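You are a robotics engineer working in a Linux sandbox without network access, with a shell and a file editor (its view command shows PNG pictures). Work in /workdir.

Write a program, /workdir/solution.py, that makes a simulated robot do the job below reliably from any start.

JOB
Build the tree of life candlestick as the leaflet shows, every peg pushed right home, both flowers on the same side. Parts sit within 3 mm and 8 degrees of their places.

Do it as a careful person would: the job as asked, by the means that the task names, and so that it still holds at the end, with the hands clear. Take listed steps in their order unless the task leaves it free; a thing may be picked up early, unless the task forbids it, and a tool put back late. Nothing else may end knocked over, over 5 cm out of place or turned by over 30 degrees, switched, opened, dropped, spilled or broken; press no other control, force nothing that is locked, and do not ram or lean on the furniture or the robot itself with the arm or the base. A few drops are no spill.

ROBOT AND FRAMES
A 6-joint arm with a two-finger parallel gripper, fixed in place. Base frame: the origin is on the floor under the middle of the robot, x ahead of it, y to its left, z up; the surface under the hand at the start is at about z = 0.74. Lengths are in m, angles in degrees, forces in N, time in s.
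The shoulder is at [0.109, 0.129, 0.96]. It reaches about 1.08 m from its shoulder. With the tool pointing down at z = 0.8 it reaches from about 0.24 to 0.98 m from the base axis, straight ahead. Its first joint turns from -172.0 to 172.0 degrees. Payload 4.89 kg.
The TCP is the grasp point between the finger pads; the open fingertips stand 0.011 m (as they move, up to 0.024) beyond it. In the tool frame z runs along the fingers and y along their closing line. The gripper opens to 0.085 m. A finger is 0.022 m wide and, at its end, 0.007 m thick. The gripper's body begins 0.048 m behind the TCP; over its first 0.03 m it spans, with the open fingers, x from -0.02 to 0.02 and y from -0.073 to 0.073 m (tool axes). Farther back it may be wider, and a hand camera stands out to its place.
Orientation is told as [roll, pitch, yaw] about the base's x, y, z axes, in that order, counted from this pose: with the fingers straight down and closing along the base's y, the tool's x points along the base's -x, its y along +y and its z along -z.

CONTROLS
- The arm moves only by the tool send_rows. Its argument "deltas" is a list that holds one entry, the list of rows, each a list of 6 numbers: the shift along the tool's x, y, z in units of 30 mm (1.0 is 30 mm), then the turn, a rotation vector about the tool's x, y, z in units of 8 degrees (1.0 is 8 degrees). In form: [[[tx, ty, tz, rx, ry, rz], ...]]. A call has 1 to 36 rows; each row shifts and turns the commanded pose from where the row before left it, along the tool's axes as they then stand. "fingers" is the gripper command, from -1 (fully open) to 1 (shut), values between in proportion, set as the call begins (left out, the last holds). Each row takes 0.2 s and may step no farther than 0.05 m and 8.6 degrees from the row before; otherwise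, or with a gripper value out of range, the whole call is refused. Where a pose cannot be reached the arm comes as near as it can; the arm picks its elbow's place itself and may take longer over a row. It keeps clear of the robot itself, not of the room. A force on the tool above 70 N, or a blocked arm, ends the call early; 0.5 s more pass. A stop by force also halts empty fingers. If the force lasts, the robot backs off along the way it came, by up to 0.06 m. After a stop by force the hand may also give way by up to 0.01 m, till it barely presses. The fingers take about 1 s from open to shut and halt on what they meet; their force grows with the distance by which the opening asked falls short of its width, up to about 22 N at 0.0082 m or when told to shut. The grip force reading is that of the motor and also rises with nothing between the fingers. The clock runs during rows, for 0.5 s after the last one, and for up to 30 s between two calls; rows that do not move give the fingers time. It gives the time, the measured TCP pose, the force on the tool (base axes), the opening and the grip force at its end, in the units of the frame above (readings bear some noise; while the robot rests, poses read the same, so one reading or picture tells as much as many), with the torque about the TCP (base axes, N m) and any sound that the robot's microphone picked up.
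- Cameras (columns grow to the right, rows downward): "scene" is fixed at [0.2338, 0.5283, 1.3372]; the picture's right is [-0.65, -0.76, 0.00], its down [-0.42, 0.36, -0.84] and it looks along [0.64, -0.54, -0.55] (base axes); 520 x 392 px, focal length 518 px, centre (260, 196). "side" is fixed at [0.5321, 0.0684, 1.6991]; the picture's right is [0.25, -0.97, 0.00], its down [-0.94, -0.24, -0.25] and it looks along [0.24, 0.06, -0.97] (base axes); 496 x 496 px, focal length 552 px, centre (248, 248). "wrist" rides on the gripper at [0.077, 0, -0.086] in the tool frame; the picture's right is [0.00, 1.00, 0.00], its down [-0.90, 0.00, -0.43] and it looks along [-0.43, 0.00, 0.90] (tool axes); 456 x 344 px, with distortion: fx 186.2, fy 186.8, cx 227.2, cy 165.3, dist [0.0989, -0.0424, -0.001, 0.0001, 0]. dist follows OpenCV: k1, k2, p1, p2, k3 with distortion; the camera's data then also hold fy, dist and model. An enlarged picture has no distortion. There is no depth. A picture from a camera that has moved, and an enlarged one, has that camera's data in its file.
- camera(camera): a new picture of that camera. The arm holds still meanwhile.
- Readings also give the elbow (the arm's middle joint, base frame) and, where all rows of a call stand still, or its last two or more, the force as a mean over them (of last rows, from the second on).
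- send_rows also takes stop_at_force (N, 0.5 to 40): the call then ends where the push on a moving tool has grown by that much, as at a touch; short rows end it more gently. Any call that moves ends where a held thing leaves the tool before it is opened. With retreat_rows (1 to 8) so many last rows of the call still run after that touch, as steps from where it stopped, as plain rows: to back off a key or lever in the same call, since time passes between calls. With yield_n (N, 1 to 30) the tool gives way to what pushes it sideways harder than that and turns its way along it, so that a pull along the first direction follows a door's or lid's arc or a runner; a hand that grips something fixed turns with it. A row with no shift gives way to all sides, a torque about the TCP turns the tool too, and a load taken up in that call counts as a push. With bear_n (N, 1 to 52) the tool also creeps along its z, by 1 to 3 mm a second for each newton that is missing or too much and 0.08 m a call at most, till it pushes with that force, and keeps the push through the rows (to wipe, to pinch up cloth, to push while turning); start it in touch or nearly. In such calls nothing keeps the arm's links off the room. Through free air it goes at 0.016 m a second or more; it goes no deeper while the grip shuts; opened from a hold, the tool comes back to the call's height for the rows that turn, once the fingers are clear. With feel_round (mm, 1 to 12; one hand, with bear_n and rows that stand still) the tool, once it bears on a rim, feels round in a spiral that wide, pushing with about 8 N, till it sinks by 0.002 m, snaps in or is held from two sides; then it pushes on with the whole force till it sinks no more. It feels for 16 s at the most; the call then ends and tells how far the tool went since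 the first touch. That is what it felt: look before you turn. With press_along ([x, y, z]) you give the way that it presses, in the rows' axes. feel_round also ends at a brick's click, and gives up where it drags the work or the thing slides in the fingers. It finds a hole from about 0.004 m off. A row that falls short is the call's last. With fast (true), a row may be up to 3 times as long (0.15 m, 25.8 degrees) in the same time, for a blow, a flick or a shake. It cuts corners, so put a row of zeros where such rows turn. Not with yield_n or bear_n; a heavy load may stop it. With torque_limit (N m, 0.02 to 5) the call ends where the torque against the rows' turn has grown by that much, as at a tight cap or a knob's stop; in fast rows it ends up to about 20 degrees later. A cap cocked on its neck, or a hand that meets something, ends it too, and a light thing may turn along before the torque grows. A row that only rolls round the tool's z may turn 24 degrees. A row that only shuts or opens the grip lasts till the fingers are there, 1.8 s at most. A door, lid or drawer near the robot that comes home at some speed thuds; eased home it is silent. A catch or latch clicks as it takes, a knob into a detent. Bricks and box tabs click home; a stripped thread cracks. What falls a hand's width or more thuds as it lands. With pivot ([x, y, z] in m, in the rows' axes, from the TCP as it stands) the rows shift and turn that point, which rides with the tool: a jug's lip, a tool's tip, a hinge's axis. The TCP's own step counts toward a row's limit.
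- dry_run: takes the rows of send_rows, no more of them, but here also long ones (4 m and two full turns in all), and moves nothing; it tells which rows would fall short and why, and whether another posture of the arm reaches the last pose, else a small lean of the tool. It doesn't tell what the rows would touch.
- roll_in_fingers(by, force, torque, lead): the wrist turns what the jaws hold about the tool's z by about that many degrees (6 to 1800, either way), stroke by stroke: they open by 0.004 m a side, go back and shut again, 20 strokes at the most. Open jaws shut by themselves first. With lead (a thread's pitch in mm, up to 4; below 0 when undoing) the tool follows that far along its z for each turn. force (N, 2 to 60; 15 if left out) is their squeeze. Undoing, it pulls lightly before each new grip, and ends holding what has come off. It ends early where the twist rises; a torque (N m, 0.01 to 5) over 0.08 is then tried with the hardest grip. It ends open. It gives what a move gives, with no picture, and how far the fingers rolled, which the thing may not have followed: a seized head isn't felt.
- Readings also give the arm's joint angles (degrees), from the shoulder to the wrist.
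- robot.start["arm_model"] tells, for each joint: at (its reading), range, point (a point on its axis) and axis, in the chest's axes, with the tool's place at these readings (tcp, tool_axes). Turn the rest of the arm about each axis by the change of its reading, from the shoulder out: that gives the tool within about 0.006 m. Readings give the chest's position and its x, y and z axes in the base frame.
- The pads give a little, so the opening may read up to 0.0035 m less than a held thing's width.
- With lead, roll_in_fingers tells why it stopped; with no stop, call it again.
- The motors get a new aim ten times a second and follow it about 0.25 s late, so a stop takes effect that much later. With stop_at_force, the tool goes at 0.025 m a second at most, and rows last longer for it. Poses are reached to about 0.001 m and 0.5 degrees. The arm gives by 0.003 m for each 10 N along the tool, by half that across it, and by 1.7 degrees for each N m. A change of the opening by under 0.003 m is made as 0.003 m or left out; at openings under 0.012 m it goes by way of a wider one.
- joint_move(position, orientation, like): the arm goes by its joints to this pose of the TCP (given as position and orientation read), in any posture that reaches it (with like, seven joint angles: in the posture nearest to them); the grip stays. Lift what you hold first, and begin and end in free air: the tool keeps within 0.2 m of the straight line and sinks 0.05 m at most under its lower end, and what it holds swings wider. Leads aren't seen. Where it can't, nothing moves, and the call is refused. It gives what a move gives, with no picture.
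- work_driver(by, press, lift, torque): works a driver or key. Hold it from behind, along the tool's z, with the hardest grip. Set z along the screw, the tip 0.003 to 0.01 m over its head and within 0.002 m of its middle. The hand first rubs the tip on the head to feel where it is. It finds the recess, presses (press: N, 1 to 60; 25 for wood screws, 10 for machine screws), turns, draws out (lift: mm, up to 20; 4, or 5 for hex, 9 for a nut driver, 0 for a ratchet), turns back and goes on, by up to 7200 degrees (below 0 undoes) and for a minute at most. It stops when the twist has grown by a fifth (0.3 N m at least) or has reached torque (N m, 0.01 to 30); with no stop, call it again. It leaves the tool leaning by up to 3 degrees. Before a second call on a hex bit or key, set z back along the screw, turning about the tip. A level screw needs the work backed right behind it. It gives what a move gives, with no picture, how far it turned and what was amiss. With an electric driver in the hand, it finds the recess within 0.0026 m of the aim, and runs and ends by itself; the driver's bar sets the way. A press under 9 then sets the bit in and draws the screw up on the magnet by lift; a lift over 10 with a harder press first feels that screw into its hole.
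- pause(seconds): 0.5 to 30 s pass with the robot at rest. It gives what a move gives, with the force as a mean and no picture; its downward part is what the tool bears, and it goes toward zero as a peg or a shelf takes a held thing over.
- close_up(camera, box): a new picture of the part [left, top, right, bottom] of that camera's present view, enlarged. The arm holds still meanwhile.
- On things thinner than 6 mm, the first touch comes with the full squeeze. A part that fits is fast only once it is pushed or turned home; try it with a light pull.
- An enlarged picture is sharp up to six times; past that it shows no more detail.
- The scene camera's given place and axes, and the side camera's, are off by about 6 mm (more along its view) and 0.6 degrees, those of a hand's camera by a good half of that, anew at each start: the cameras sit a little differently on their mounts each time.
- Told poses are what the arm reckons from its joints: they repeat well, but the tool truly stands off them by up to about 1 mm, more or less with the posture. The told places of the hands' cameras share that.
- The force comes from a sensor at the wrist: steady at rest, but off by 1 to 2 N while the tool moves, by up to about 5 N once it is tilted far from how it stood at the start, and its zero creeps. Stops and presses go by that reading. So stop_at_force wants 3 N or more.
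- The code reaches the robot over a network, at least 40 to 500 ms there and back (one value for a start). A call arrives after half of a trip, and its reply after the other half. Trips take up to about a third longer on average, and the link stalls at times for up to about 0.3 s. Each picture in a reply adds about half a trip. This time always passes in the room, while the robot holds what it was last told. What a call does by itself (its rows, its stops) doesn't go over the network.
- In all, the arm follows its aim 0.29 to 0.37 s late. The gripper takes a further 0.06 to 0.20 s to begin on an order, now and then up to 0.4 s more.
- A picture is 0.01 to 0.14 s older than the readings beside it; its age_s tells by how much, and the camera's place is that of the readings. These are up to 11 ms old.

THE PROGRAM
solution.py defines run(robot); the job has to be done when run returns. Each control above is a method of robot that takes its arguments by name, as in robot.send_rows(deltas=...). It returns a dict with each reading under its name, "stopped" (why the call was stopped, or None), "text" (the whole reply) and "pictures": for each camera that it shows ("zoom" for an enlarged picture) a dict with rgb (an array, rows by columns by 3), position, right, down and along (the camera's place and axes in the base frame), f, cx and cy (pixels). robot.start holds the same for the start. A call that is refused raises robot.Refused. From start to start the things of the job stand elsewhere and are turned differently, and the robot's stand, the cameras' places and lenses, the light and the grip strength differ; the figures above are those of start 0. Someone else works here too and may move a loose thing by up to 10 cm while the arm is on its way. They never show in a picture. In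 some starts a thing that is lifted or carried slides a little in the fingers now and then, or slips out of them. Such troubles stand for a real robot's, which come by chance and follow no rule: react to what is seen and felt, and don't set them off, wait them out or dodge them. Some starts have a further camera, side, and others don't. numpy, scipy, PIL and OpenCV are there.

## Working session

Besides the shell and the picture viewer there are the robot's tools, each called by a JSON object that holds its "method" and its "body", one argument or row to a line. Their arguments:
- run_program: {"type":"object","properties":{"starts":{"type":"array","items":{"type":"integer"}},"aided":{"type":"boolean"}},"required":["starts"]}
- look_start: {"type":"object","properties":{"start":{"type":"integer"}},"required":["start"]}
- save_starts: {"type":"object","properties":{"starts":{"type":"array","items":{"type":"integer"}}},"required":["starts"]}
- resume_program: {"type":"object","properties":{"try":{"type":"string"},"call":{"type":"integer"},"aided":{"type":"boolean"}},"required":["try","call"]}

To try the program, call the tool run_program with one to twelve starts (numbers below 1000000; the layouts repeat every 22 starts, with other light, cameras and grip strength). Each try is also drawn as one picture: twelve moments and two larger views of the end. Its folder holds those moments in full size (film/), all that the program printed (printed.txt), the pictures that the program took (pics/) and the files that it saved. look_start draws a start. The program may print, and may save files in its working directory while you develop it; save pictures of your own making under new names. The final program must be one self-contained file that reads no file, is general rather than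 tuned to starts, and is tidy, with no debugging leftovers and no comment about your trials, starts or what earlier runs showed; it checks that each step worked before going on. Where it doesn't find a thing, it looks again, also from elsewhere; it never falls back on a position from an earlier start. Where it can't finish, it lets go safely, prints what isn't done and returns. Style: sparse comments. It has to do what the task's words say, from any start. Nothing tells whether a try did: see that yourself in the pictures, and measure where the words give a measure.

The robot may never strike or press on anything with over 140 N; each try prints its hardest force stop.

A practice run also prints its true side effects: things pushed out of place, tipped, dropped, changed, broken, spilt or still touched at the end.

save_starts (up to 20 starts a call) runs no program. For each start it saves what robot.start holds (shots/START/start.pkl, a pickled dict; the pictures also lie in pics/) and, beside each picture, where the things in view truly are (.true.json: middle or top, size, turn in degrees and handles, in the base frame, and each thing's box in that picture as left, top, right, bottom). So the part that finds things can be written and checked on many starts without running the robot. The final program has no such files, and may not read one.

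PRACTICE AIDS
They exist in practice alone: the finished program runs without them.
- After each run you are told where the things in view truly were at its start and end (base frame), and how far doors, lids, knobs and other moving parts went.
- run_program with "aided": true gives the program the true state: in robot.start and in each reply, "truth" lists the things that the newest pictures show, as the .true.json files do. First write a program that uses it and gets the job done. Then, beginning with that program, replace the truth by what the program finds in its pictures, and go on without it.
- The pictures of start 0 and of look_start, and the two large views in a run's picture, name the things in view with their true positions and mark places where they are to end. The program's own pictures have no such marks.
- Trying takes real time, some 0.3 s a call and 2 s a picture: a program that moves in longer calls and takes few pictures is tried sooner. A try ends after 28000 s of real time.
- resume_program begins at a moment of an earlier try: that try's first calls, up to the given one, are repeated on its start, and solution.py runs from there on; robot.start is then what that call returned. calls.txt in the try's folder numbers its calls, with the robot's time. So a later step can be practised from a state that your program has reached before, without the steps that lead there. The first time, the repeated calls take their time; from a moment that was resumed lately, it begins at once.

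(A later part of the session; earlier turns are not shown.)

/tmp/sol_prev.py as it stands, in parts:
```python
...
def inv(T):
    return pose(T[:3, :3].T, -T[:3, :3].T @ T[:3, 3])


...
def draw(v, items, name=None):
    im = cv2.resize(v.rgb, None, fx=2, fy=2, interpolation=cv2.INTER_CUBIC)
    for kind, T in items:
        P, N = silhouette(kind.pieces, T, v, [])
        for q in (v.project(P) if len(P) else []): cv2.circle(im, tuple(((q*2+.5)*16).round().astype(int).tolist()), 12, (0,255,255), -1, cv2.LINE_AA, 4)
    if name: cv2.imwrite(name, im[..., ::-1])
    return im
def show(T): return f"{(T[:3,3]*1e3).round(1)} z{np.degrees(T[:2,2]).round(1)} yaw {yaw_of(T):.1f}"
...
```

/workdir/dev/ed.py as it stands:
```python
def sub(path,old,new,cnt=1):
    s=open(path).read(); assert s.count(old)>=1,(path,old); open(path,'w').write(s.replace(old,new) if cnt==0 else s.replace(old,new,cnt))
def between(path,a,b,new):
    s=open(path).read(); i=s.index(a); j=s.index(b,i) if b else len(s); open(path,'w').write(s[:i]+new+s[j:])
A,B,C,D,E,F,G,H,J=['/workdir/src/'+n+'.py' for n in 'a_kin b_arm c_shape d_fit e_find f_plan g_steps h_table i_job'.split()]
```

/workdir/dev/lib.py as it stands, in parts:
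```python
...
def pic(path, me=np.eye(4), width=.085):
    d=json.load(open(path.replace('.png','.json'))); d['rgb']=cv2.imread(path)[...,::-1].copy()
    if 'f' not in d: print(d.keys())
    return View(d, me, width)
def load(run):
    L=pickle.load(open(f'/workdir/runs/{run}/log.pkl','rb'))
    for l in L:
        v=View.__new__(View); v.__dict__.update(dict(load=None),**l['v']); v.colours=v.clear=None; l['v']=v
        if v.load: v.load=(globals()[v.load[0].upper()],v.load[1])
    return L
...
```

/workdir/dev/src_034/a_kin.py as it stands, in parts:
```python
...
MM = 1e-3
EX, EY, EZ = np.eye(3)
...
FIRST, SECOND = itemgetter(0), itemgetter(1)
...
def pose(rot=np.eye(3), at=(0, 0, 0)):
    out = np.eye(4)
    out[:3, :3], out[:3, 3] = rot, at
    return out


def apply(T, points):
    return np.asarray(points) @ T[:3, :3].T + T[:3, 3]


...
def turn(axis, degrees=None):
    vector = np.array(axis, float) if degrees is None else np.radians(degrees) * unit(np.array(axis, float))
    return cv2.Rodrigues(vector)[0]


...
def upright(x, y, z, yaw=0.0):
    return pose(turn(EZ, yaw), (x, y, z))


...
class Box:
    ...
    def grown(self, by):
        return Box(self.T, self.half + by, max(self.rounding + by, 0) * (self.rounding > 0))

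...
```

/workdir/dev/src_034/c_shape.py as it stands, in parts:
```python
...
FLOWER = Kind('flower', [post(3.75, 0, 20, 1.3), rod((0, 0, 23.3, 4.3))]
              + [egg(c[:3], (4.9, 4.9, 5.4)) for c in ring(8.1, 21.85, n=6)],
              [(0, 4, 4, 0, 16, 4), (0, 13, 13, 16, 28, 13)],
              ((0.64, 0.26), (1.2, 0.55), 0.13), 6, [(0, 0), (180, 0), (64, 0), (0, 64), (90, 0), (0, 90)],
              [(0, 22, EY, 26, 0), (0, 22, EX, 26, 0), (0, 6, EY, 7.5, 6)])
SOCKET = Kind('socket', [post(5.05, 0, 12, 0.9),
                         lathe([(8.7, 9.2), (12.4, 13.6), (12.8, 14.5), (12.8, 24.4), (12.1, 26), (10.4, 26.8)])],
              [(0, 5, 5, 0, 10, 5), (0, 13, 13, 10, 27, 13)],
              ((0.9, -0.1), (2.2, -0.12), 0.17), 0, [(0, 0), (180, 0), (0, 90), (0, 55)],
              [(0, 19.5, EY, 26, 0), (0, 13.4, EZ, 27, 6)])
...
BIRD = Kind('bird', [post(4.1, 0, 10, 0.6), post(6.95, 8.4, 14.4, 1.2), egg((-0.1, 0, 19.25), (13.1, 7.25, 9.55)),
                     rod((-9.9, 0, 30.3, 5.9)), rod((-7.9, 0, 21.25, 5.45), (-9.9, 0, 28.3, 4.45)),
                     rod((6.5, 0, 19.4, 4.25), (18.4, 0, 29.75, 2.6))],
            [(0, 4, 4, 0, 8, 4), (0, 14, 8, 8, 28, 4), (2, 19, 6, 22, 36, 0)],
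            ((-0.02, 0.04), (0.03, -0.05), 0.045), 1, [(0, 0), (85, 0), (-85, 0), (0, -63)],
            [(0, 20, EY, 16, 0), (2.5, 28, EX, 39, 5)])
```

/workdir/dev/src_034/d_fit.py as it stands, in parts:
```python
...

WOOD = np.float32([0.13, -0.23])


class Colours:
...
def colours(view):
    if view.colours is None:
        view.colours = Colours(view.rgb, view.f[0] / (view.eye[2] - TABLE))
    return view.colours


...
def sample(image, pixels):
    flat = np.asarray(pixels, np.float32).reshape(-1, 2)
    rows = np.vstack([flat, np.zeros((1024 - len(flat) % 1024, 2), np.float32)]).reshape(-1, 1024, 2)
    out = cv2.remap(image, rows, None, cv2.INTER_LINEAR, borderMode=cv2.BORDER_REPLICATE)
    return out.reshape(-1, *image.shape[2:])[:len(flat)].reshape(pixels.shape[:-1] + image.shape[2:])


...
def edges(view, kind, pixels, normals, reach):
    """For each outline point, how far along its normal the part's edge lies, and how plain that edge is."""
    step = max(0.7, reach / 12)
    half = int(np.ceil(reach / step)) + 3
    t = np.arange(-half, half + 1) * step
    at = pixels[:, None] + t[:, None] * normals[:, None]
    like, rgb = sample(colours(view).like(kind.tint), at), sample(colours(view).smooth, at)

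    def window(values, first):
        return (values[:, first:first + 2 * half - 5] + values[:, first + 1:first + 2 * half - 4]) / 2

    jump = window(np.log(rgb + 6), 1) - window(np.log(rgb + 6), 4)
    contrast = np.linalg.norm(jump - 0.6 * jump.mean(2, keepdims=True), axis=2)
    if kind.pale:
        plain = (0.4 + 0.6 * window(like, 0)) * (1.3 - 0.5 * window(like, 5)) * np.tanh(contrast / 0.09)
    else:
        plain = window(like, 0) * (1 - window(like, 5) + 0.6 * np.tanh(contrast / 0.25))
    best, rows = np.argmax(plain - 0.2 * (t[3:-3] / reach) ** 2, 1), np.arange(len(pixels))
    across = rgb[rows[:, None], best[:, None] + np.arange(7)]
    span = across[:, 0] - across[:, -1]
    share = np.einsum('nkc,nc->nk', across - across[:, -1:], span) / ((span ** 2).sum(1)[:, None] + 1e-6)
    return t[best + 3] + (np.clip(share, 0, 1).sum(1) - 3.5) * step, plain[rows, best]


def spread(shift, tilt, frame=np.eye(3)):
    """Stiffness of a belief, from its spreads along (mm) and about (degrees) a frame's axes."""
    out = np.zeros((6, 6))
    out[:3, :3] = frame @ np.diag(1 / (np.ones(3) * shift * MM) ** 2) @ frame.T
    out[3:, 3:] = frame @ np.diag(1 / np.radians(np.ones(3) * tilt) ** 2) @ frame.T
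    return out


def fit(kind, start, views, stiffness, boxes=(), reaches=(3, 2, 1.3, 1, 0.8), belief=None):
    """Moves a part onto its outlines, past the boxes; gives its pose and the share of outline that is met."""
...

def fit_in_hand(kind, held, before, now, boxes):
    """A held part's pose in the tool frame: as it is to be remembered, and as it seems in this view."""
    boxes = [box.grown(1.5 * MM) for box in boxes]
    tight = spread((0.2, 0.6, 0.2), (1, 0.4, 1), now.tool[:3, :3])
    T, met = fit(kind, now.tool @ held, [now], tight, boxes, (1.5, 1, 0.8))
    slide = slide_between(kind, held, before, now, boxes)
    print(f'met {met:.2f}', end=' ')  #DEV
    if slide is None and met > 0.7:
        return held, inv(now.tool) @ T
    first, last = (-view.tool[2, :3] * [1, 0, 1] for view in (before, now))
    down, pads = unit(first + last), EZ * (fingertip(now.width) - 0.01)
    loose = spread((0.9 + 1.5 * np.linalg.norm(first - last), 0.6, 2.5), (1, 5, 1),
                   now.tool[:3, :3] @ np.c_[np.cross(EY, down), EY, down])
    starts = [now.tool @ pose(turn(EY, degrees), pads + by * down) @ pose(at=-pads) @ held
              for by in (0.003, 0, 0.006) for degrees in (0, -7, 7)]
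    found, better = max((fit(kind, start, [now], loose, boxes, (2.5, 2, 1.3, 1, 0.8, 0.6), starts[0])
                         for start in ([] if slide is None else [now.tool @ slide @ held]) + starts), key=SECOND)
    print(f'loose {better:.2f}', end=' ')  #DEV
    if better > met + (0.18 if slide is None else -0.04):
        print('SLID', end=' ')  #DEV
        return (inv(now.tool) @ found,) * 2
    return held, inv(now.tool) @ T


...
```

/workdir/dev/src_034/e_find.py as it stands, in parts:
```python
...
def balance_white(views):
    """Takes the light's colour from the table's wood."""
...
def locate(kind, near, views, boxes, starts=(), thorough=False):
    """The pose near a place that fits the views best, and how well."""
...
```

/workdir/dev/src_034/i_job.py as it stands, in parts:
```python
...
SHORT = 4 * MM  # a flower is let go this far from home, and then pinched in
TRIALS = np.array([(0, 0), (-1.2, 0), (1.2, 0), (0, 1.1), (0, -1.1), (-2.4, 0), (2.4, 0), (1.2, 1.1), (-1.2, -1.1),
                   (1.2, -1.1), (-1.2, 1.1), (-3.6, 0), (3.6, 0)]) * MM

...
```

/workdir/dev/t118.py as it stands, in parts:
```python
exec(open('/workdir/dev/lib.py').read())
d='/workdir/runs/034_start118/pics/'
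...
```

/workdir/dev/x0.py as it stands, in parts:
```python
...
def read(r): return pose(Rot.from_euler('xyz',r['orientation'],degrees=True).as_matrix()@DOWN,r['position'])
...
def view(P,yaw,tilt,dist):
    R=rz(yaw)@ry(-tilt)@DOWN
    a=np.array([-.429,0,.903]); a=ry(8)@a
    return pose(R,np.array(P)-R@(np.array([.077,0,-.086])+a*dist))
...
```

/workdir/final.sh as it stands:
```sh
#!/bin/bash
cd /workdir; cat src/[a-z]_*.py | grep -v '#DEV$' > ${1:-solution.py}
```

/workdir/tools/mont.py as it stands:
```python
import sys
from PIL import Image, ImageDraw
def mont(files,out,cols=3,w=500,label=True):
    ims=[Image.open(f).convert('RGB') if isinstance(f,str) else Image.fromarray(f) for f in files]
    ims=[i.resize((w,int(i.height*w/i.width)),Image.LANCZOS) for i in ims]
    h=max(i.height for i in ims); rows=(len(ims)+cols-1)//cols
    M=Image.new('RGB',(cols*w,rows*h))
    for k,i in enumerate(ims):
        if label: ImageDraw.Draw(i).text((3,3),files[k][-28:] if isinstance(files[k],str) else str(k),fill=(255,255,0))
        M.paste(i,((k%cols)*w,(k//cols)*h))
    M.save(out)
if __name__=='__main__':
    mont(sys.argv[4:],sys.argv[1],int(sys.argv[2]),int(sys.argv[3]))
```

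View /workdir/view/a.png

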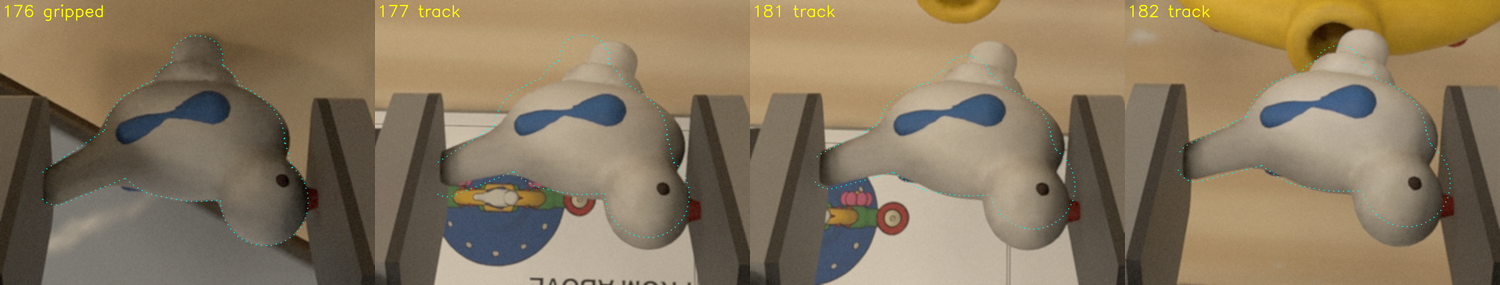

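```bash
cd /workdir && python3 - <<'EOF'
exec(open('dev/ed.py').read())
sub(D,'''def fit_in_hand(kind, held, before, now, boxes):
    """A held part's pose in the tool frame: as it is to be remembered, and as it seems in this view."""
    boxes = [box.grown(1.5 * MM) for box in boxes]
    tight = spread((0.2, 0.6, 0.2), (1, 0.4, 1), now.tool[:3, :3])
    T, met = fit(kind, now.tool @ held, [now], tight, boxes, (1.5, 1, 0.8))
''','''def rocked(held, view, boxes):
    """The pose of a bird that is held by beak and tail, where it can rock, and the share of outline that is met."""
    T = view.tool @ held
    free = spread((1.5, 0.4, 2.5), (2, 10, 1.5), T[:3, :3])
    starts = [T @ pose(turn(EY, degrees), beak) @ pose(at=-beak)
              for beak in [np.array([-0.018, 0, 0.03])] for degrees in (0, -8, 8, -16, 16)]
    return max((fit(BIRD, start, [view], free, boxes, (2.5, 2, 1.3, 1, 0.8, 0.6), T) for start in starts), key=SECOND)


def fit_in_hand(kind, held, before, now, boxes):
    """A held part's pose in the tool frame: as it is to be remembered, and as it seems in this view."""
    boxes = [box.grown(1.5 * MM) for box in boxes]
    tight = spread((0.2, 0.6, 0.2), (1, 0.4, 1), now.tool[:3, :3])
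    T, met = fit(kind, now.tool @ held, [now], tight, boxes, (1.5, 1, 0.8))
    if kind is BIRD and now.width > 0.03:
        found, better = rocked(held, now, boxes)
        print(f'rocked {met:.2f} {better:.2f}', end=' ')  #DEV
        if better > max(met + 0.08, 0.75):
            return (inv(now.tool) @ found,) * 2
''')
EOF
cat > dev/tbird.py <<'EOF'
exec(open('/workdir/dev/lib.py').read())
import re
ims=[]
for f in sorted(glob.glob('/workdir/runs/*/out.txt')):
    run=f.split('/')[-2]
    if int(run[:3])<17 or not os.path.exists(f.replace('out.txt','log.pkl')): continue
    t=open(f).read()
    if '== bird' not in t or 'open 57' not in t.split('== bird',1)[1] and 'open 48' not in t.split('== bird',1)[1]: continue
    L=load(run)
    pans=[l['v'] for l in L if l['tag']=='pan'][:4]
    if pans: balance_white(pans)
    print('##',run); n=0
    for i,l in enumerate(L):
        if l.get('kind')!='bird' or l['v'].width<.03: continue
        if l['tag']=='gripped': held=inv(l['v'].tool)@l['T']; last=l['v']; n=0
        if l['tag']=='track' and n<5:
            n+=1; was=held
            held,seen=fit_in_hand(BIRD,held,last,l['v'],[]); last=l['v']
            print('->',i,show(inv(was)@seen),'vs log',((apply(inv(l['T']),(l['v'].tool@seen)[:3,3]))*1e3).round(1))
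            if n in(1,3):
                v=l['v']; g=v.rgb; v.rgb=(255*(g/255.)**.7).astype(np.uint8); ims.append(draw(v,[(BIRD,v.tool@seen)])); v.rgb=g
    del L
mont(ims[-16:],'view/a.png',4,375,label=False)
EOF
python3 dev/tbird.py 2>&1 | cut -c1-175
```

```text
## 028_start76
rocked 0.92 0.94 [200 0.27 0.29] [ 0.  -0.8 -0.5] met 0.92 -> 246 [-0.  -0.   0.1] z[ 0.1 -0. ] yaw 0.2 vs log [ 0. -0.  0.]
rocked 0.92 0.95 [200 0.49 0.49] [0. 0. 0.] met 0.92 -> 250 [-0. -0.  0.] z[0.1 0. ] yaw 0.2 vs log [0. 0. 0.]
rocked 0.91 0.94 [200 0.51 0.51] [0. 0. 0.] met 0.91 -> 251 [-0. -0.  0.] z[ 0.1 -0. ] yaw 0.2 vs log [-0.  0.  0.]
rocked 0.91 0.92 [200 0.50 0.50] [0. 0. 0.] met 0.91 -> 252 [-0. -0.  0.] z[0.1 0. ] yaw 0.2 vs log [ 0. -0. -0.]
## 028_start79
rocked 0.93 0.92 [200 0.30 0.31] [ 0.   0.8 -0.2] met 0.93 -> 206 [-0.   0.   0.1] z[-0.2 -0. ] yaw -0.1 vs log [0. 0. 0.]
rocked 0.69 0.92 -> 213 [ 3.8 -0.1  1.9] z[-6.9  0.4] yaw 0.0 vs log [3.9 1.  2.4]
rocked 0.87 0.93 [200 0.39 0.39] [0. 0. 0.] met 0.87 -> 217 [ 0.  0. -0.] z[0. 0.] yaw 0.0 vs log [3.6 1.  2.2]
rocked 0.89 0.94 [200 0.43 0.43] [0. 0. 0.] met 0.89 -> 218 [ 0.1  0.  -0.1] z[0. 0.] yaw 0.0 vs log [3.4 1.  2.2]
rocked 0.87 0.90 [200 0.44 0.44] [0. 0. 0.] met 0.87 -> 219 [ 0.1  0.  -0. ] z[-0.  0.] yaw 0.0 vs log [3.5 1.  2.3]
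rocked 0.92 0.94 [200 0.44 0.44] [0. 0. 0.] met 0.92 -> 220 [ 0.1  0.  -0. ] z[0.1 0. ] yaw 0.0 vs log [3.7 1.  2.4]
## 035_start116
rocked 0.56 0.97 -> 177 [-5.   0.2  1.2] z[ 9.6 -0.6] yaw 0.2 vs log [-5.   0.2  1.1]
rocked 0.97 0.98 [200 0.48 0.48] [0. 0. 0.] met 0.97 -> 181 [-0.  0.  0.] z[0.1 0. ] yaw 0.1 vs log [-4.3 -3.9  1. ]
rocked 0.90 0.93 [200 0.44 0.45] [0.  0.  0.2] met 0.90 -> 182 [ 0.1 -0.1 -0. ] z[0.  0.1] yaw 0.3 vs log [-3.6 -4.1  0.9]
rocked 0.93 0.94 [200 0.50 0.50] [0. 0. 0.] met 0.93 -> 183 [ 0.1 -0.   0. ] z[-0.1  0.1] yaw 0.2 vs log [-3.5 -4.   0.9]
rocked 0.94 0.95 [200 0.49 0.49] [0. 0. 0.] met 0.94 -> 184 [ 0.1 -0.   0. ] z[0.  0.1] yaw 0.2 vs log [-3.5 -4.1  0.9]
```

View /workdir/view/a.png

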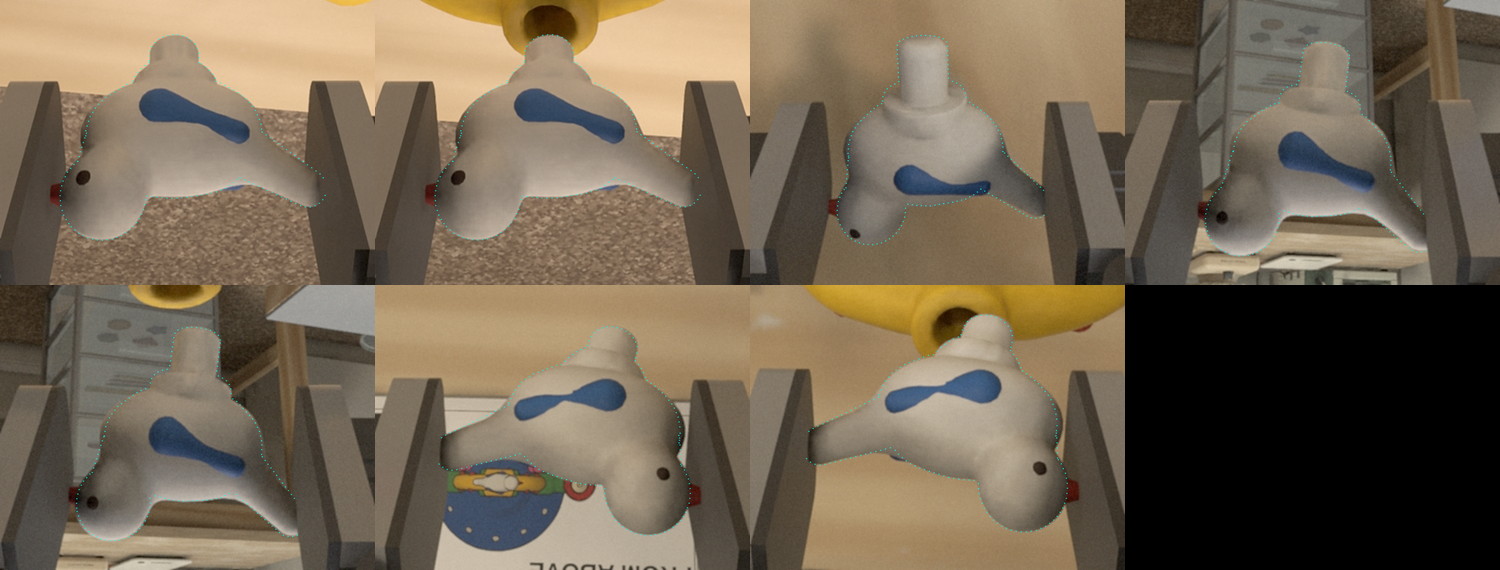

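```bash
cd /workdir && grep -n "def locate" -B32 -A48 src/e_find.py | cut -d- -f2- | cut -c1-130
```

```text
        """A pose shifted and tilted at will till the part fills the colour best."""
        dice = np.random.default_rng(0)
        for size in np.geomspace(1, 0.12, 14):
            moves = dice.normal(size=(200, 6)) * size * (np.arange(200) > 0)[:, None]
            turns, shifts = Rotation.from_rotvec(0.22 * moves[:, :3]).as_matrix(), 0.1 * self.kind.radius * moves[:, 3:]
            centre = apply(T, self.kind.middle)
            points = (apply(T, self.kind.inner) - centre) @ turns.transpose(0, 2, 1) + (centre + shifts)[:, None]
            k = map_coordinates(self.volume, ((points - self.origin) / self.step).T, order=1).mean(0).argmax()
            T = pose(turns[k], centre + shifts[k]) @ pose(at=-centre) @ T
        return T

    def odd(self):
        """Poses for a part that leans on something or has come to rest in an unusual way."""
        yield from map(self.leaning, self.resting())
        if self.kind.radius < 0.035:
            for polar in range(20, 180, 20):
                for around in np.arange(0, 360, 34 / np.sin(np.radians(polar))) if self.kind is BIRD else [0]:
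                    yield from (T for score, T in self.placings(turn(EY, polar) @ turn(EZ, around), 1) if score > 0.3)


def settled(kind, T):
    """The pose set straight, if the part stands on a known level; else None."""
    level = min(LEVELS, key=lambda z: abs(z - kind.lowest(T)))
    up = EZ * np.sign(T[2, 2])
    if angle(T[:3, 2], up) > 7 or abs(level - kind.lowest(T)) > 0.003:
        return None
    return kind.lying(swing(T[:3, 2], up) @ T[:3, :3], *apply(T, kind.middle)[:2], level)


STANDING, LYING = spread((8, 8, 0.8), (0.3, 0.3, 15)), spread((8, 8, 3), (10, 10, 15))


238:def locate(kind, near, views, boxes, starts=(), thorough=False):
    """The pose near a place that fits the views best, and how well."""
    def judged(T):
        T, met = fit(kind, T, views, LYING, boxes, (4, 3, 2, 1.3, 1, 0.8))
        straight = settled(kind, T)
        if straight is not None:
            straight, other = fit(kind, straight, views, STANDING, boxes, (1.5, 1, 0.8))
            if other > met - 0.06:
                T, met = straight, other + 0.02
        met *= min(1, 0.5 + likeness(views, apply(T, kind.inner), kind.tint, kind.pale)[0].mean() / 1.3)
        under = apply(T, kind.middle) * [1, 1, 0] + (TABLE + 0.005) * EZ
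        sunken = kind.lowest(T) < (under[2] if any(box.distance(under) < -0.003 for box in boxes) else TABLE - 0.004)
        return T, met + 0.05 * (T[2, 2] > 0.99) - 0.2 * sunken

    blob, best = Blob(kind, near, views), (None, 0.0)
    for options, enough in ((list(starts) + blob.resting(), 1.02), (blob.odd() if thorough else [], 0.82)):
        for T in options if best[1] < enough else []:
            best = max(best, judged(T), key=SECOND)
            if best[1] > 1.02:
                break
    return best


def near_any(point, places, within):
    return any(np.linalg.norm((point - place)[:2]) < within for place in places)


def find(kind, count, views, leaflet, boxes, expected=(), taken=(), doubted=()):
    """The poses of up to so many parts of a kind: looked for first where expected, and not at the taken points."""
    found, searched = [], 0
    options = [(apply(T, kind.middle), [T]) for T in expected]
    for near, starts in options + [(near, []) for near in candidates(kind, views, leaflet)[:count + 6]]:
        known = list(taken) + [apply(T, kind.middle) for _, T in found]
        if sum(met > 0.8 for met, _ in found) >= count or near_any(near, known, 0.012):
            continue
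        searched += not starts
        T, met = locate(kind, near, views, boxes, starts, not starts and searched <= count)
        least = 0.85 if near_any(near, doubted, 0.025) else 0.68 if kind.pale and not starts else 0.5
        if met > least and all(np.linalg.norm(place - apply(T, kind.middle)) > 0.012 for place in known):
            found.append((met + 0.2 * len(starts), T))
    return [T for _, T in sorted(found, key=FIRST, reverse=True)[:count]]
```

```bash
cd /workdir && python3 - <<'EOF'
exec(open('dev/ed.py').read())
sub(D,'''    like, rgb = sample(colours(view).like(kind.tint), at), sample(colours(view).smooth, at)
''','''    like, rgb = sample(colours(view).like(kind.tint), at), sample(colours(view).smooth, at)
    if kind is FLOWER:
        like = np.maximum(like, sample(colours(view).like(SHADED_PINK), at))
''')
sub(D,'''WOOD = np.float32([0.13, -0.23])
''','''WOOD = np.float32([0.13, -0.23])
SHADED_PINK = (0.75, 0.02), (1.15, 0.15), 0.1  # a flower's underside, lit from the wood alone
''')
sub(D,'''    T = view.tool @ held
    free = spread((1.5, 0.4, 2.5), (2, 10, 1.5), T[:3, :3])
    starts = [T @ pose(turn(EY, degrees), beak) @ pose(at=-beak)
              for beak in [np.array([-0.018, 0, 0.03])] for degrees in (0, -8, 8, -16, 16)]
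''','''    T, beak = view.tool @ held, np.array([-0.018, 0, 0.03])
    free = spread((1.5, 0.4, 2.5), (2, 10, 1.5), T[:3, :3])
    starts = [T @ pose(turn(EY, degrees), beak) @ pose(at=-beak) for degrees in (0, -8, 8, -16, 16)]
''')
sub(J,'''TRIALS = np.array([(0, 0), (-1.2, 0), (1.2, 0), (0, 1.1), (0, -1.1), (-2.4, 0), (2.4, 0), (1.2, 1.1), (-1.2, -1.1),
                   (1.2, -1.1), (-1.2, 1.1), (-3.6, 0), (3.6, 0)]) * MM''','''# Where a hole is felt for: along the line of sight, in which pictures tell least, and across it.
TRIALS = np.array([(0, 0), (1.2, 0), (-1.2, 0), (2.4, 0), (-2.4, 0), (0, -1.1), (0, 1.1), (3.6, 0), (-3.6, 0),
                   (1.2, 1.1), (-1.2, -1.1), (1.2, -1.1), (-1.2, 1.1)]) * MM''')
EOF
cat > dev/tpink.py <<'EOF'
exec(open('/workdir/dev/lib.py').read())
NEW=SHADED_PINK; OFF=((9,9),(9.1,9),.01)
def both(f):
    global SHADED_PINK
    out=[]
    for SHADED_PINK in (OFF,NEW): out.append(f())
    return out
d='/workdir/runs/034_start118/pics/'
balance_white([pic(d+'%03d_zoom.png'%n) for n in range(2,8)])
for n in (260,262,264,312,406):
    v=pic(d+'%03d_zoom.png'%n,width=.044)
    SHADED_PINK=NEW
    T,m=max((fit(FLOWER,upright(.828+dx,-.232+dy,.74,yaw),[v],spread((5,5,5),(1,1,20)),[],(6,4,3,2,1.3,1,.8)) for yaw in (0,20,40) for dx in (-.004,.004) for dy in (-.006,0,.006)),key=SECOND)
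    print(n,[round(r[1],2) for r in both(lambda: fit(FLOWER,T,[v],spread(1,1),[],(1,)))])
rows=[]
for f in sorted(glob.glob('/workdir/runs/*/log.pkl')):
    run=f.split('/')[-2]
    if int(run[:3])<25: continue
    L=load(run); pans=[l['v'] for l in L if l['tag']=='pan'][:4]
    if not pans: continue
    balance_white(pans)
    for i,l in enumerate(L):
        if l.get('T') is None: continue
        if l.get('kind')=='flower' and l['tag'] in('approach','gripped','track','locate'):
            (A,a),(B,b)=both(lambda: fit(FLOWER,l['T'],[l['v']],spread(1,2),[]))
            rows.append((l['tag'],a,b,np.linalg.norm(A[:3,3]-B[:3,3])*1e3,run,i))
        if l.get('kind')=='socket' and l['tag']=='locate' and i%2==0:
            (A,a),(B,b)=both(lambda: locate(FLOWER,apply(l['T'],SOCKET.middle),[l['v']],[],[l['T']]))
            rows.append(('socket as flower',a,b,0,run,i))
        l['v'].colours=None
    del L
for tag in ('locate','approach','gripped','track','socket as flower'):
    R=np.array([r[1:4] for r in rows if r[0]==tag]); print(tag,len(R),'old',np.percentile(R[:,0],[0,5,50,100]).round(2),'new',np.percentile(R[:,1],[0,5,50,100]).round(2),'worse by',(R[:,0]-R[:,1]).max().round(2),'tip shift',np.percentile(R[:,2],[50,95,100]).round(2))
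print([ (r[0],round(r[1],2),round(r[2],2),round(r[3],1),r[4],r[5]) for r in rows if r[3]>.8][:12])
EOF
timeout 570 python3 dev/tpink.py 2>&1 | cut -c1-900
```

```text
260 [np.float64(0.53), np.float64(0.99)]
262 [np.float64(0.44), np.float64(0.97)]
264 [np.float64(0.32), np.float64(0.95)]
312 [np.float64(0.32), np.float64(0.94)]
406 [np.float64(0.33), np.float64(0.94)]
locate 140 old [0.   0.69 0.94 1.  ] new [0.  0.8 1.  1. ] worse by 0.02 tip shift [0.11 0.34 0.55]
approach 175 old [0.33 0.6  0.84 1.  ] new [0.33 0.72 0.98 1.  ] worse by 0.02 tip shift [0.13 0.31 0.53]
gripped 58 old [0.38 0.52 0.77 1.  ] new [0.67 0.68 0.95 1.  ] worse by 0.01 tip shift [0.12 0.39 0.6 ]
track 264 old [0.31 0.69 0.92 1.  ] new [0.31 0.73 0.93 1.  ] worse by 0.03 tip shift [0.03 0.12 0.6 ]
socket as flower 55 old [0.   0.   0.06 0.06] new [0.04 0.05 0.1  0.31] worse by 0.02 tip shift [0. 0. 0.]
[]
```

```bash
cd /workdir && python3 - <<'EOF'
import glob,re,collections,numpy as np
for key in ('near met','parent met','locate .* met'):
    stat=collections.defaultdict(list)
    for f in sorted(glob.glob('runs/*/out.txt')):
        if int(f.split('/')[1][:3])<22: continue
        for seg in open(f).read().split('== ')[1:]:
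            name=seg.split('\n')[0].split()[-2]
            stat[name]+=[(float(m),f.split('/')[1].replace('start','')) for m in re.findall(key+r' (-?[\d.]+)',seg)]
    print(key)
    for k,v in stat.items(): print('  ',k,len(v),'med',np.median([x[0] for x in v]),sorted(v)[:5])
EOF
```

```text
near met
   trunk 120 med 1.0 [(0.99, '024_2'), (0.99, '025_57'), (0.99, '025_60'), (0.99, '025_60'), (0.99, '027_50')]
   bough 120 med 1.0 [(0.92, '027_52'), (0.93, '027_52'), (0.94, '027_52'), (0.95, '027_45'), (0.95, '027_45')]
   flower 244 med 0.9 [(0.27, '025_58'), (0.46, '022_1'), (0.48, '022_1'), (0.53, '028_76'), (0.54, '022_1')]
   wreath 90 med 0.94 [(0.88, '024_2'), (0.88, '024_2'), (0.89, '024_2'), (0.91, '022_3'), (0.91, '026_63')]
   socket 296 med 0.96 [(0.5, '022_3'), (0.8, '026_63'), (0.82, '028_76'), (0.82, '029_66'), (0.82, '035_114')]
   candle 164 med 0.96 [(0.17, '023_0'), (0.29, '032_82'), (0.72, '026_56'), (0.76, '023_0'), (0.76, '023_0')]
   bird 72 med 0.96 [(0.81, '023_0'), (0.87, '023_0'), (0.89, '023_5'), (0.9, '023_5'), (0.9, '035_116')]
parent met
   trunk 32 med 0.995 [(0.94, '027_52'), (0.96, '023_2'), (0.97, '022_1'), (0.97, '024_2'), (0.97, '027_53')]
   bough 31 med 0.85 [(0.77, '022_1'), (0.8, '026_62'), (0.8, '028_71'), (0.81, '025_57'), (0.81, '026_56')]
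   flower 106 med 0.96 [(0.79, '022_0'), (0.8, '022_0'), (0.82, '022_0'), (0.84, '024_4'), (0.85, '024_4')]
   wreath 30 med 1.0 [(0.97, '022_3'), (0.99, '028_76'), (1.0, '022_3'), (1.0, '022_3'), (1.0, '022_3')]
   socket 49 med 0.99 [(0.92, '028_69'), (0.93, '029_66'), (0.94, '028_76'), (0.95, '022_3'), (0.95, '028_79')]
   candle 46 med 1.0 [(0.96, '024_2'), (0.97, '024_11'), (0.98, '025_60'), (0.98, '026_61'), (0.98, '027_45')]
   bird 39 med 0.92 [(0.87, '035_116'), (0.89, '025_59'), (0.89, '026_63'), (0.9, '027_47'), (0.91, '023_0')]
locate .* met
   trunk 40 med 1.01 [(0.95, '027_47'), (0.97, '027_53'), (0.98, '022_3'), (0.98, '027_47'), (0.98, '028_69')]
   bough 41 med 1.04 [(0.0, '027_52'), (0.94, '027_53'), (0.94, '027_53'), (0.95, '027_45'), (0.96, '027_52')]
   flower 93 med 0.99 [(0.06, '035_114'), (0.44, '026_63'), (0.47, '028_82'), (0.48, '028_69'), (0.55, '025_58')]
   wreath 30 med 1.01 [(0.92, '027_50'), (0.93, '027_50'), (0.93, '027_50'), (0.96, '028_76'), (0.97, '024_2')]
   socket 107 med 1.0 [(0.0, '029_66'), (0.06, '027_47'), (0.85, '023_0'), (0.85, '027_45'), (0.89, '028_66')]
   candle 85 med 0.99 [(0.06, '032_82'), (0.06, '032_82'), (0.06, '032_82'), (0.06, '032_82'), (0.07, '032_82')]
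   bird 24 med 1.0 [(0.86, '028_79'), (0.91, '023_0'), (0.92, '028_79'), (0.93, '027_47'), (0.97, '024_11')]
```

```bash
cd /workdir && ./final.sh && python3 -m py_compile solution.py && diff dev/final_034.py solution.py; awk 'length>120' solution.py | wc -l; grep -c "DEV\|open(\|pickle" solution.py
```

```text
567a568
> SHADED_PINK = (0.75, 0.02), (1.15, 0.15), 0.1  # a flower's underside, lit from the wood alone
689a691,692
>     if kind is FLOWER:
>         like = np.maximum(like, sample(colours(view).like(SHADED_PINK), at))
801a805,812
> def rocked(held, view, boxes):
>     """The pose of a bird that is held by beak and tail, where it can rock, and the share of outline that is met."""
>     T, beak = view.tool @ held, np.array([-0.018, 0, 0.03])
>     free = spread((1.5, 0.4, 2.5), (2, 10, 1.5), T[:3, :3])
>     starts = [T @ pose(turn(EY, degrees), beak) @ pose(at=-beak) for degrees in (0, -8, 8, -16, 16)]
>     return max((fit(BIRD, start, [view], free, boxes, (2.5, 2, 1.3, 1, 0.8, 0.6), T) for start in starts), key=SECOND)
> 
> 
806a818,821
>     if kind is BIRD and now.width > 0.03:
>         found, better = rocked(held, now, boxes)
>         if better > max(met + 0.08, 0.75):
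>             return (inv(now.tool) @ found,) * 2
1637,1638c1652,1654
< TRIALS = np.array([(0, 0), (-1.2, 0), (1.2, 0), (0, 1.1), (0, -1.1), (-2.4, 0), (2.4, 0), (1.2, 1.1), (-1.2, -1.1),
<                    (1.2, -1.1), (-1.2, 1.1), (-3.6, 0), (3.6, 0)]) * MM
---
> # Where a hole is felt for: along the line of sight, in which pictures tell least, and across it.
> TRIALS = np.array([(0, 0), (1.2, 0), (-1.2, 0), (2.4, 0), (-2.4, 0), (0, -1.1), (0, 1.1), (3.6, 0), (-3.6, 0),
>                    (1.2, 1.1), (-1.2, -1.1), (1.2, -1.1), (-1.2, 1.1)]) * MM
0
0
```

{"method": "run_program", "body": {
  "starts": [116,118]
}}

```text
start 116: the program ran to its end; ended at 1084 s after 615 calls; force stops 0; side effects: none; picture: runs/036_start116/film.png
truly, at the start (base frame, m): candlestick foot middle [0.753, -0.061, 0.755], turned -48.0 degrees; clay trunk middle [0.5, -0.025, 0.802], turned -164.0 degrees; clay bough middle [0.671, 0.142, 0.784], turned 33.0 degrees; clay wreath middle [0.738, 0.116, 0.809], turned 33.0 degrees; clay bird middle [0.98, -0.132, 0.758], turned -96.0 degrees; candle socket middle [0.891, -0.032, 0.753], turned -25.0 degrees; candle middle [0.874, -0.1, 0.78], turned -45.0 degrees; clay flower middle [0.808, -0.167, 0.763], turned -45.0 degrees; candle socket middle [0.852, 0.001, 0.753], turned -171.0 degrees; candle middle [0.911, -0.137, 0.78], turned -45.0 degrees; clay flower middle [0.721, -0.262, 0.754], turned -147.0 degrees; pegged painting block middle [0.688, 0.117, 0.756], turned -57.0 degrees; incense packet middle [0.407, 0.117, 0.749], turned 41.0 degrees; clay ash dish middle [0.481, 0.191, 0.748], turned -45.0 degrees; brown mailer right inner wall middle [0.356, 0.216, 0.741], turned to 0.0 degrees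 (shut 90.0, open 0.0); brown mailer right wall top middle [0.332, 0.241, 0.741], turned to 0.0 degrees (shut 90.0, open 0.0)
truly, at the end (base frame, m): candlestick foot middle [0.753, -0.061, 0.755], turned -48.0 degrees; clay trunk middle [0.752, -0.06, 0.814], turned -48.0 degrees; clay bough middle [0.752, -0.061, 0.852], turned 132.0 degrees; clay wreath middle [0.752, -0.06, 0.903], turned 132.0 degrees; clay bird middle [0.753, -0.062, 0.959], turned -46.0 degrees; candle socket middle [0.707, -0.012, 0.876], turned -118.0 degrees; candle middle [0.707, -0.012, 0.91], turned 12.0 degrees; clay flower middle [0.722, -0.039, 0.844], turned 135.0 degrees; candle socket middle [0.796, -0.109, 0.876], turned -173.0 degrees; candle middle [0.796, -0.108, 0.91], turned -5.0 degrees; clay flower middle [0.771, -0.092, 0.844], turned -33.0 degrees
truly, parts that move: brown mailer right inner wall turns from 90 (shut) to 0 (open) degrees: 0 at the start, 0 to 0 on the way, 0 at the end; brown mailer right wall top turns from 90 (shut) to 0 (open) degrees: 0 at the start, 0 to 0 on the way, 0 at the end
The candlestick is built.

start 118: the program ran to its end; ended at 1087 s after 610 calls; force stops 0; side effects: none; picture: runs/036_start118/film.png
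truly, at the start (base frame, m): candlestick foot middle [0.862, 0.034, 0.755], turned -4.0 degrees; clay trunk middle [0.787, -0.132, 0.802], turned 59.0 degrees; clay bough middle [0.614, 0.088, 0.784], turned 40.0 degrees; clay wreath middle [0.683, 0.071, 0.809], turned 40.0 degrees; clay bird middle [0.7, -0.096, 0.758], turned 179.0 degrees; candle socket middle [0.776, 0.149, 0.753], turned -10.0 degrees; candle middle [0.983, -0.07, 0.78], turned -52.0 degrees; clay flower middle [0.757, -0.197, 0.754], turned 145.0 degrees; candle socket middle [0.707, -0.224, 0.753], turned 66.0 degrees; candle middle [1.015, -0.111, 0.78], turned -52.0 degrees; clay flower middle [0.828, -0.232, 0.754], turned -112.0 degrees; pegged painting block middle [0.633, 0.065, 0.756], turned -50.0 degrees; clay ash dish middle [0.552, 0.191, 0.748], turned -45.0 degrees; incense packet middle [0.477, 0.117, 0.749], turned 41.0 degrees; brown mailer right inner wall middle [0.427, 0.216, 0.741], turned to 0.0 degrees (shut 90.0, open 0.0); brown mailer right wall top middle [0.403, 0.241, 0.741], turned to 0.0 degrees (shut 90.0, open 0.0)
truly, at the end (base frame, m): candlestick foot middle [0.862, 0.034, 0.755], turned -4.0 degrees; clay trunk middle [0.863, 0.034, 0.814], turned 176.0 degrees; clay bough middle [0.863, 0.033, 0.852], turned -3.0 degrees; clay wreath middle [0.863, 0.033, 0.903], turned 176.0 degrees; clay bird middle [0.864, 0.033, 0.959], turned -4.0 degrees; candle socket middle [0.928, 0.03, 0.876], turned -57.0 degrees; candle middle [0.928, 0.029, 0.91], turned -48.0 degrees; clay flower middle [0.899, 0.024, 0.844], turned 178.0 degrees; candle socket middle [0.797, 0.037, 0.876], turned 136.0 degrees; candle middle [0.798, 0.037, 0.91], turned -37.0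 degrees; clay flower middle [0.826, 0.028, 0.844], turned 161.0 degrees; pegged painting block middle [0.633, 0.065, 0.756], turned -50.0 degrees; incense packet middle [0.477, 0.117, 0.749], turned 41.0 degrees
truly, parts that move: brown mailer right inner wall turns from 90 (shut) to 0 (open) degrees: 0 at the start, 0 to 0 on the way, 0 at the end; brown mailer right wall top turns from 90 (shut) to 0 (open) degrees: 0 at the start, 0 to 0 on the way, 0 at the end; brown mailer right back ear turns from 90 (shut) to 0 (open) degrees: 0 at the start, 0 to 0 on the way, 0 at the end; brown mailer right lid wing turns from 90 (shut) to 0 (open) degrees: 0 at the start, 0 to 0 on the way, 0 at the end
The candlestick is built.
```

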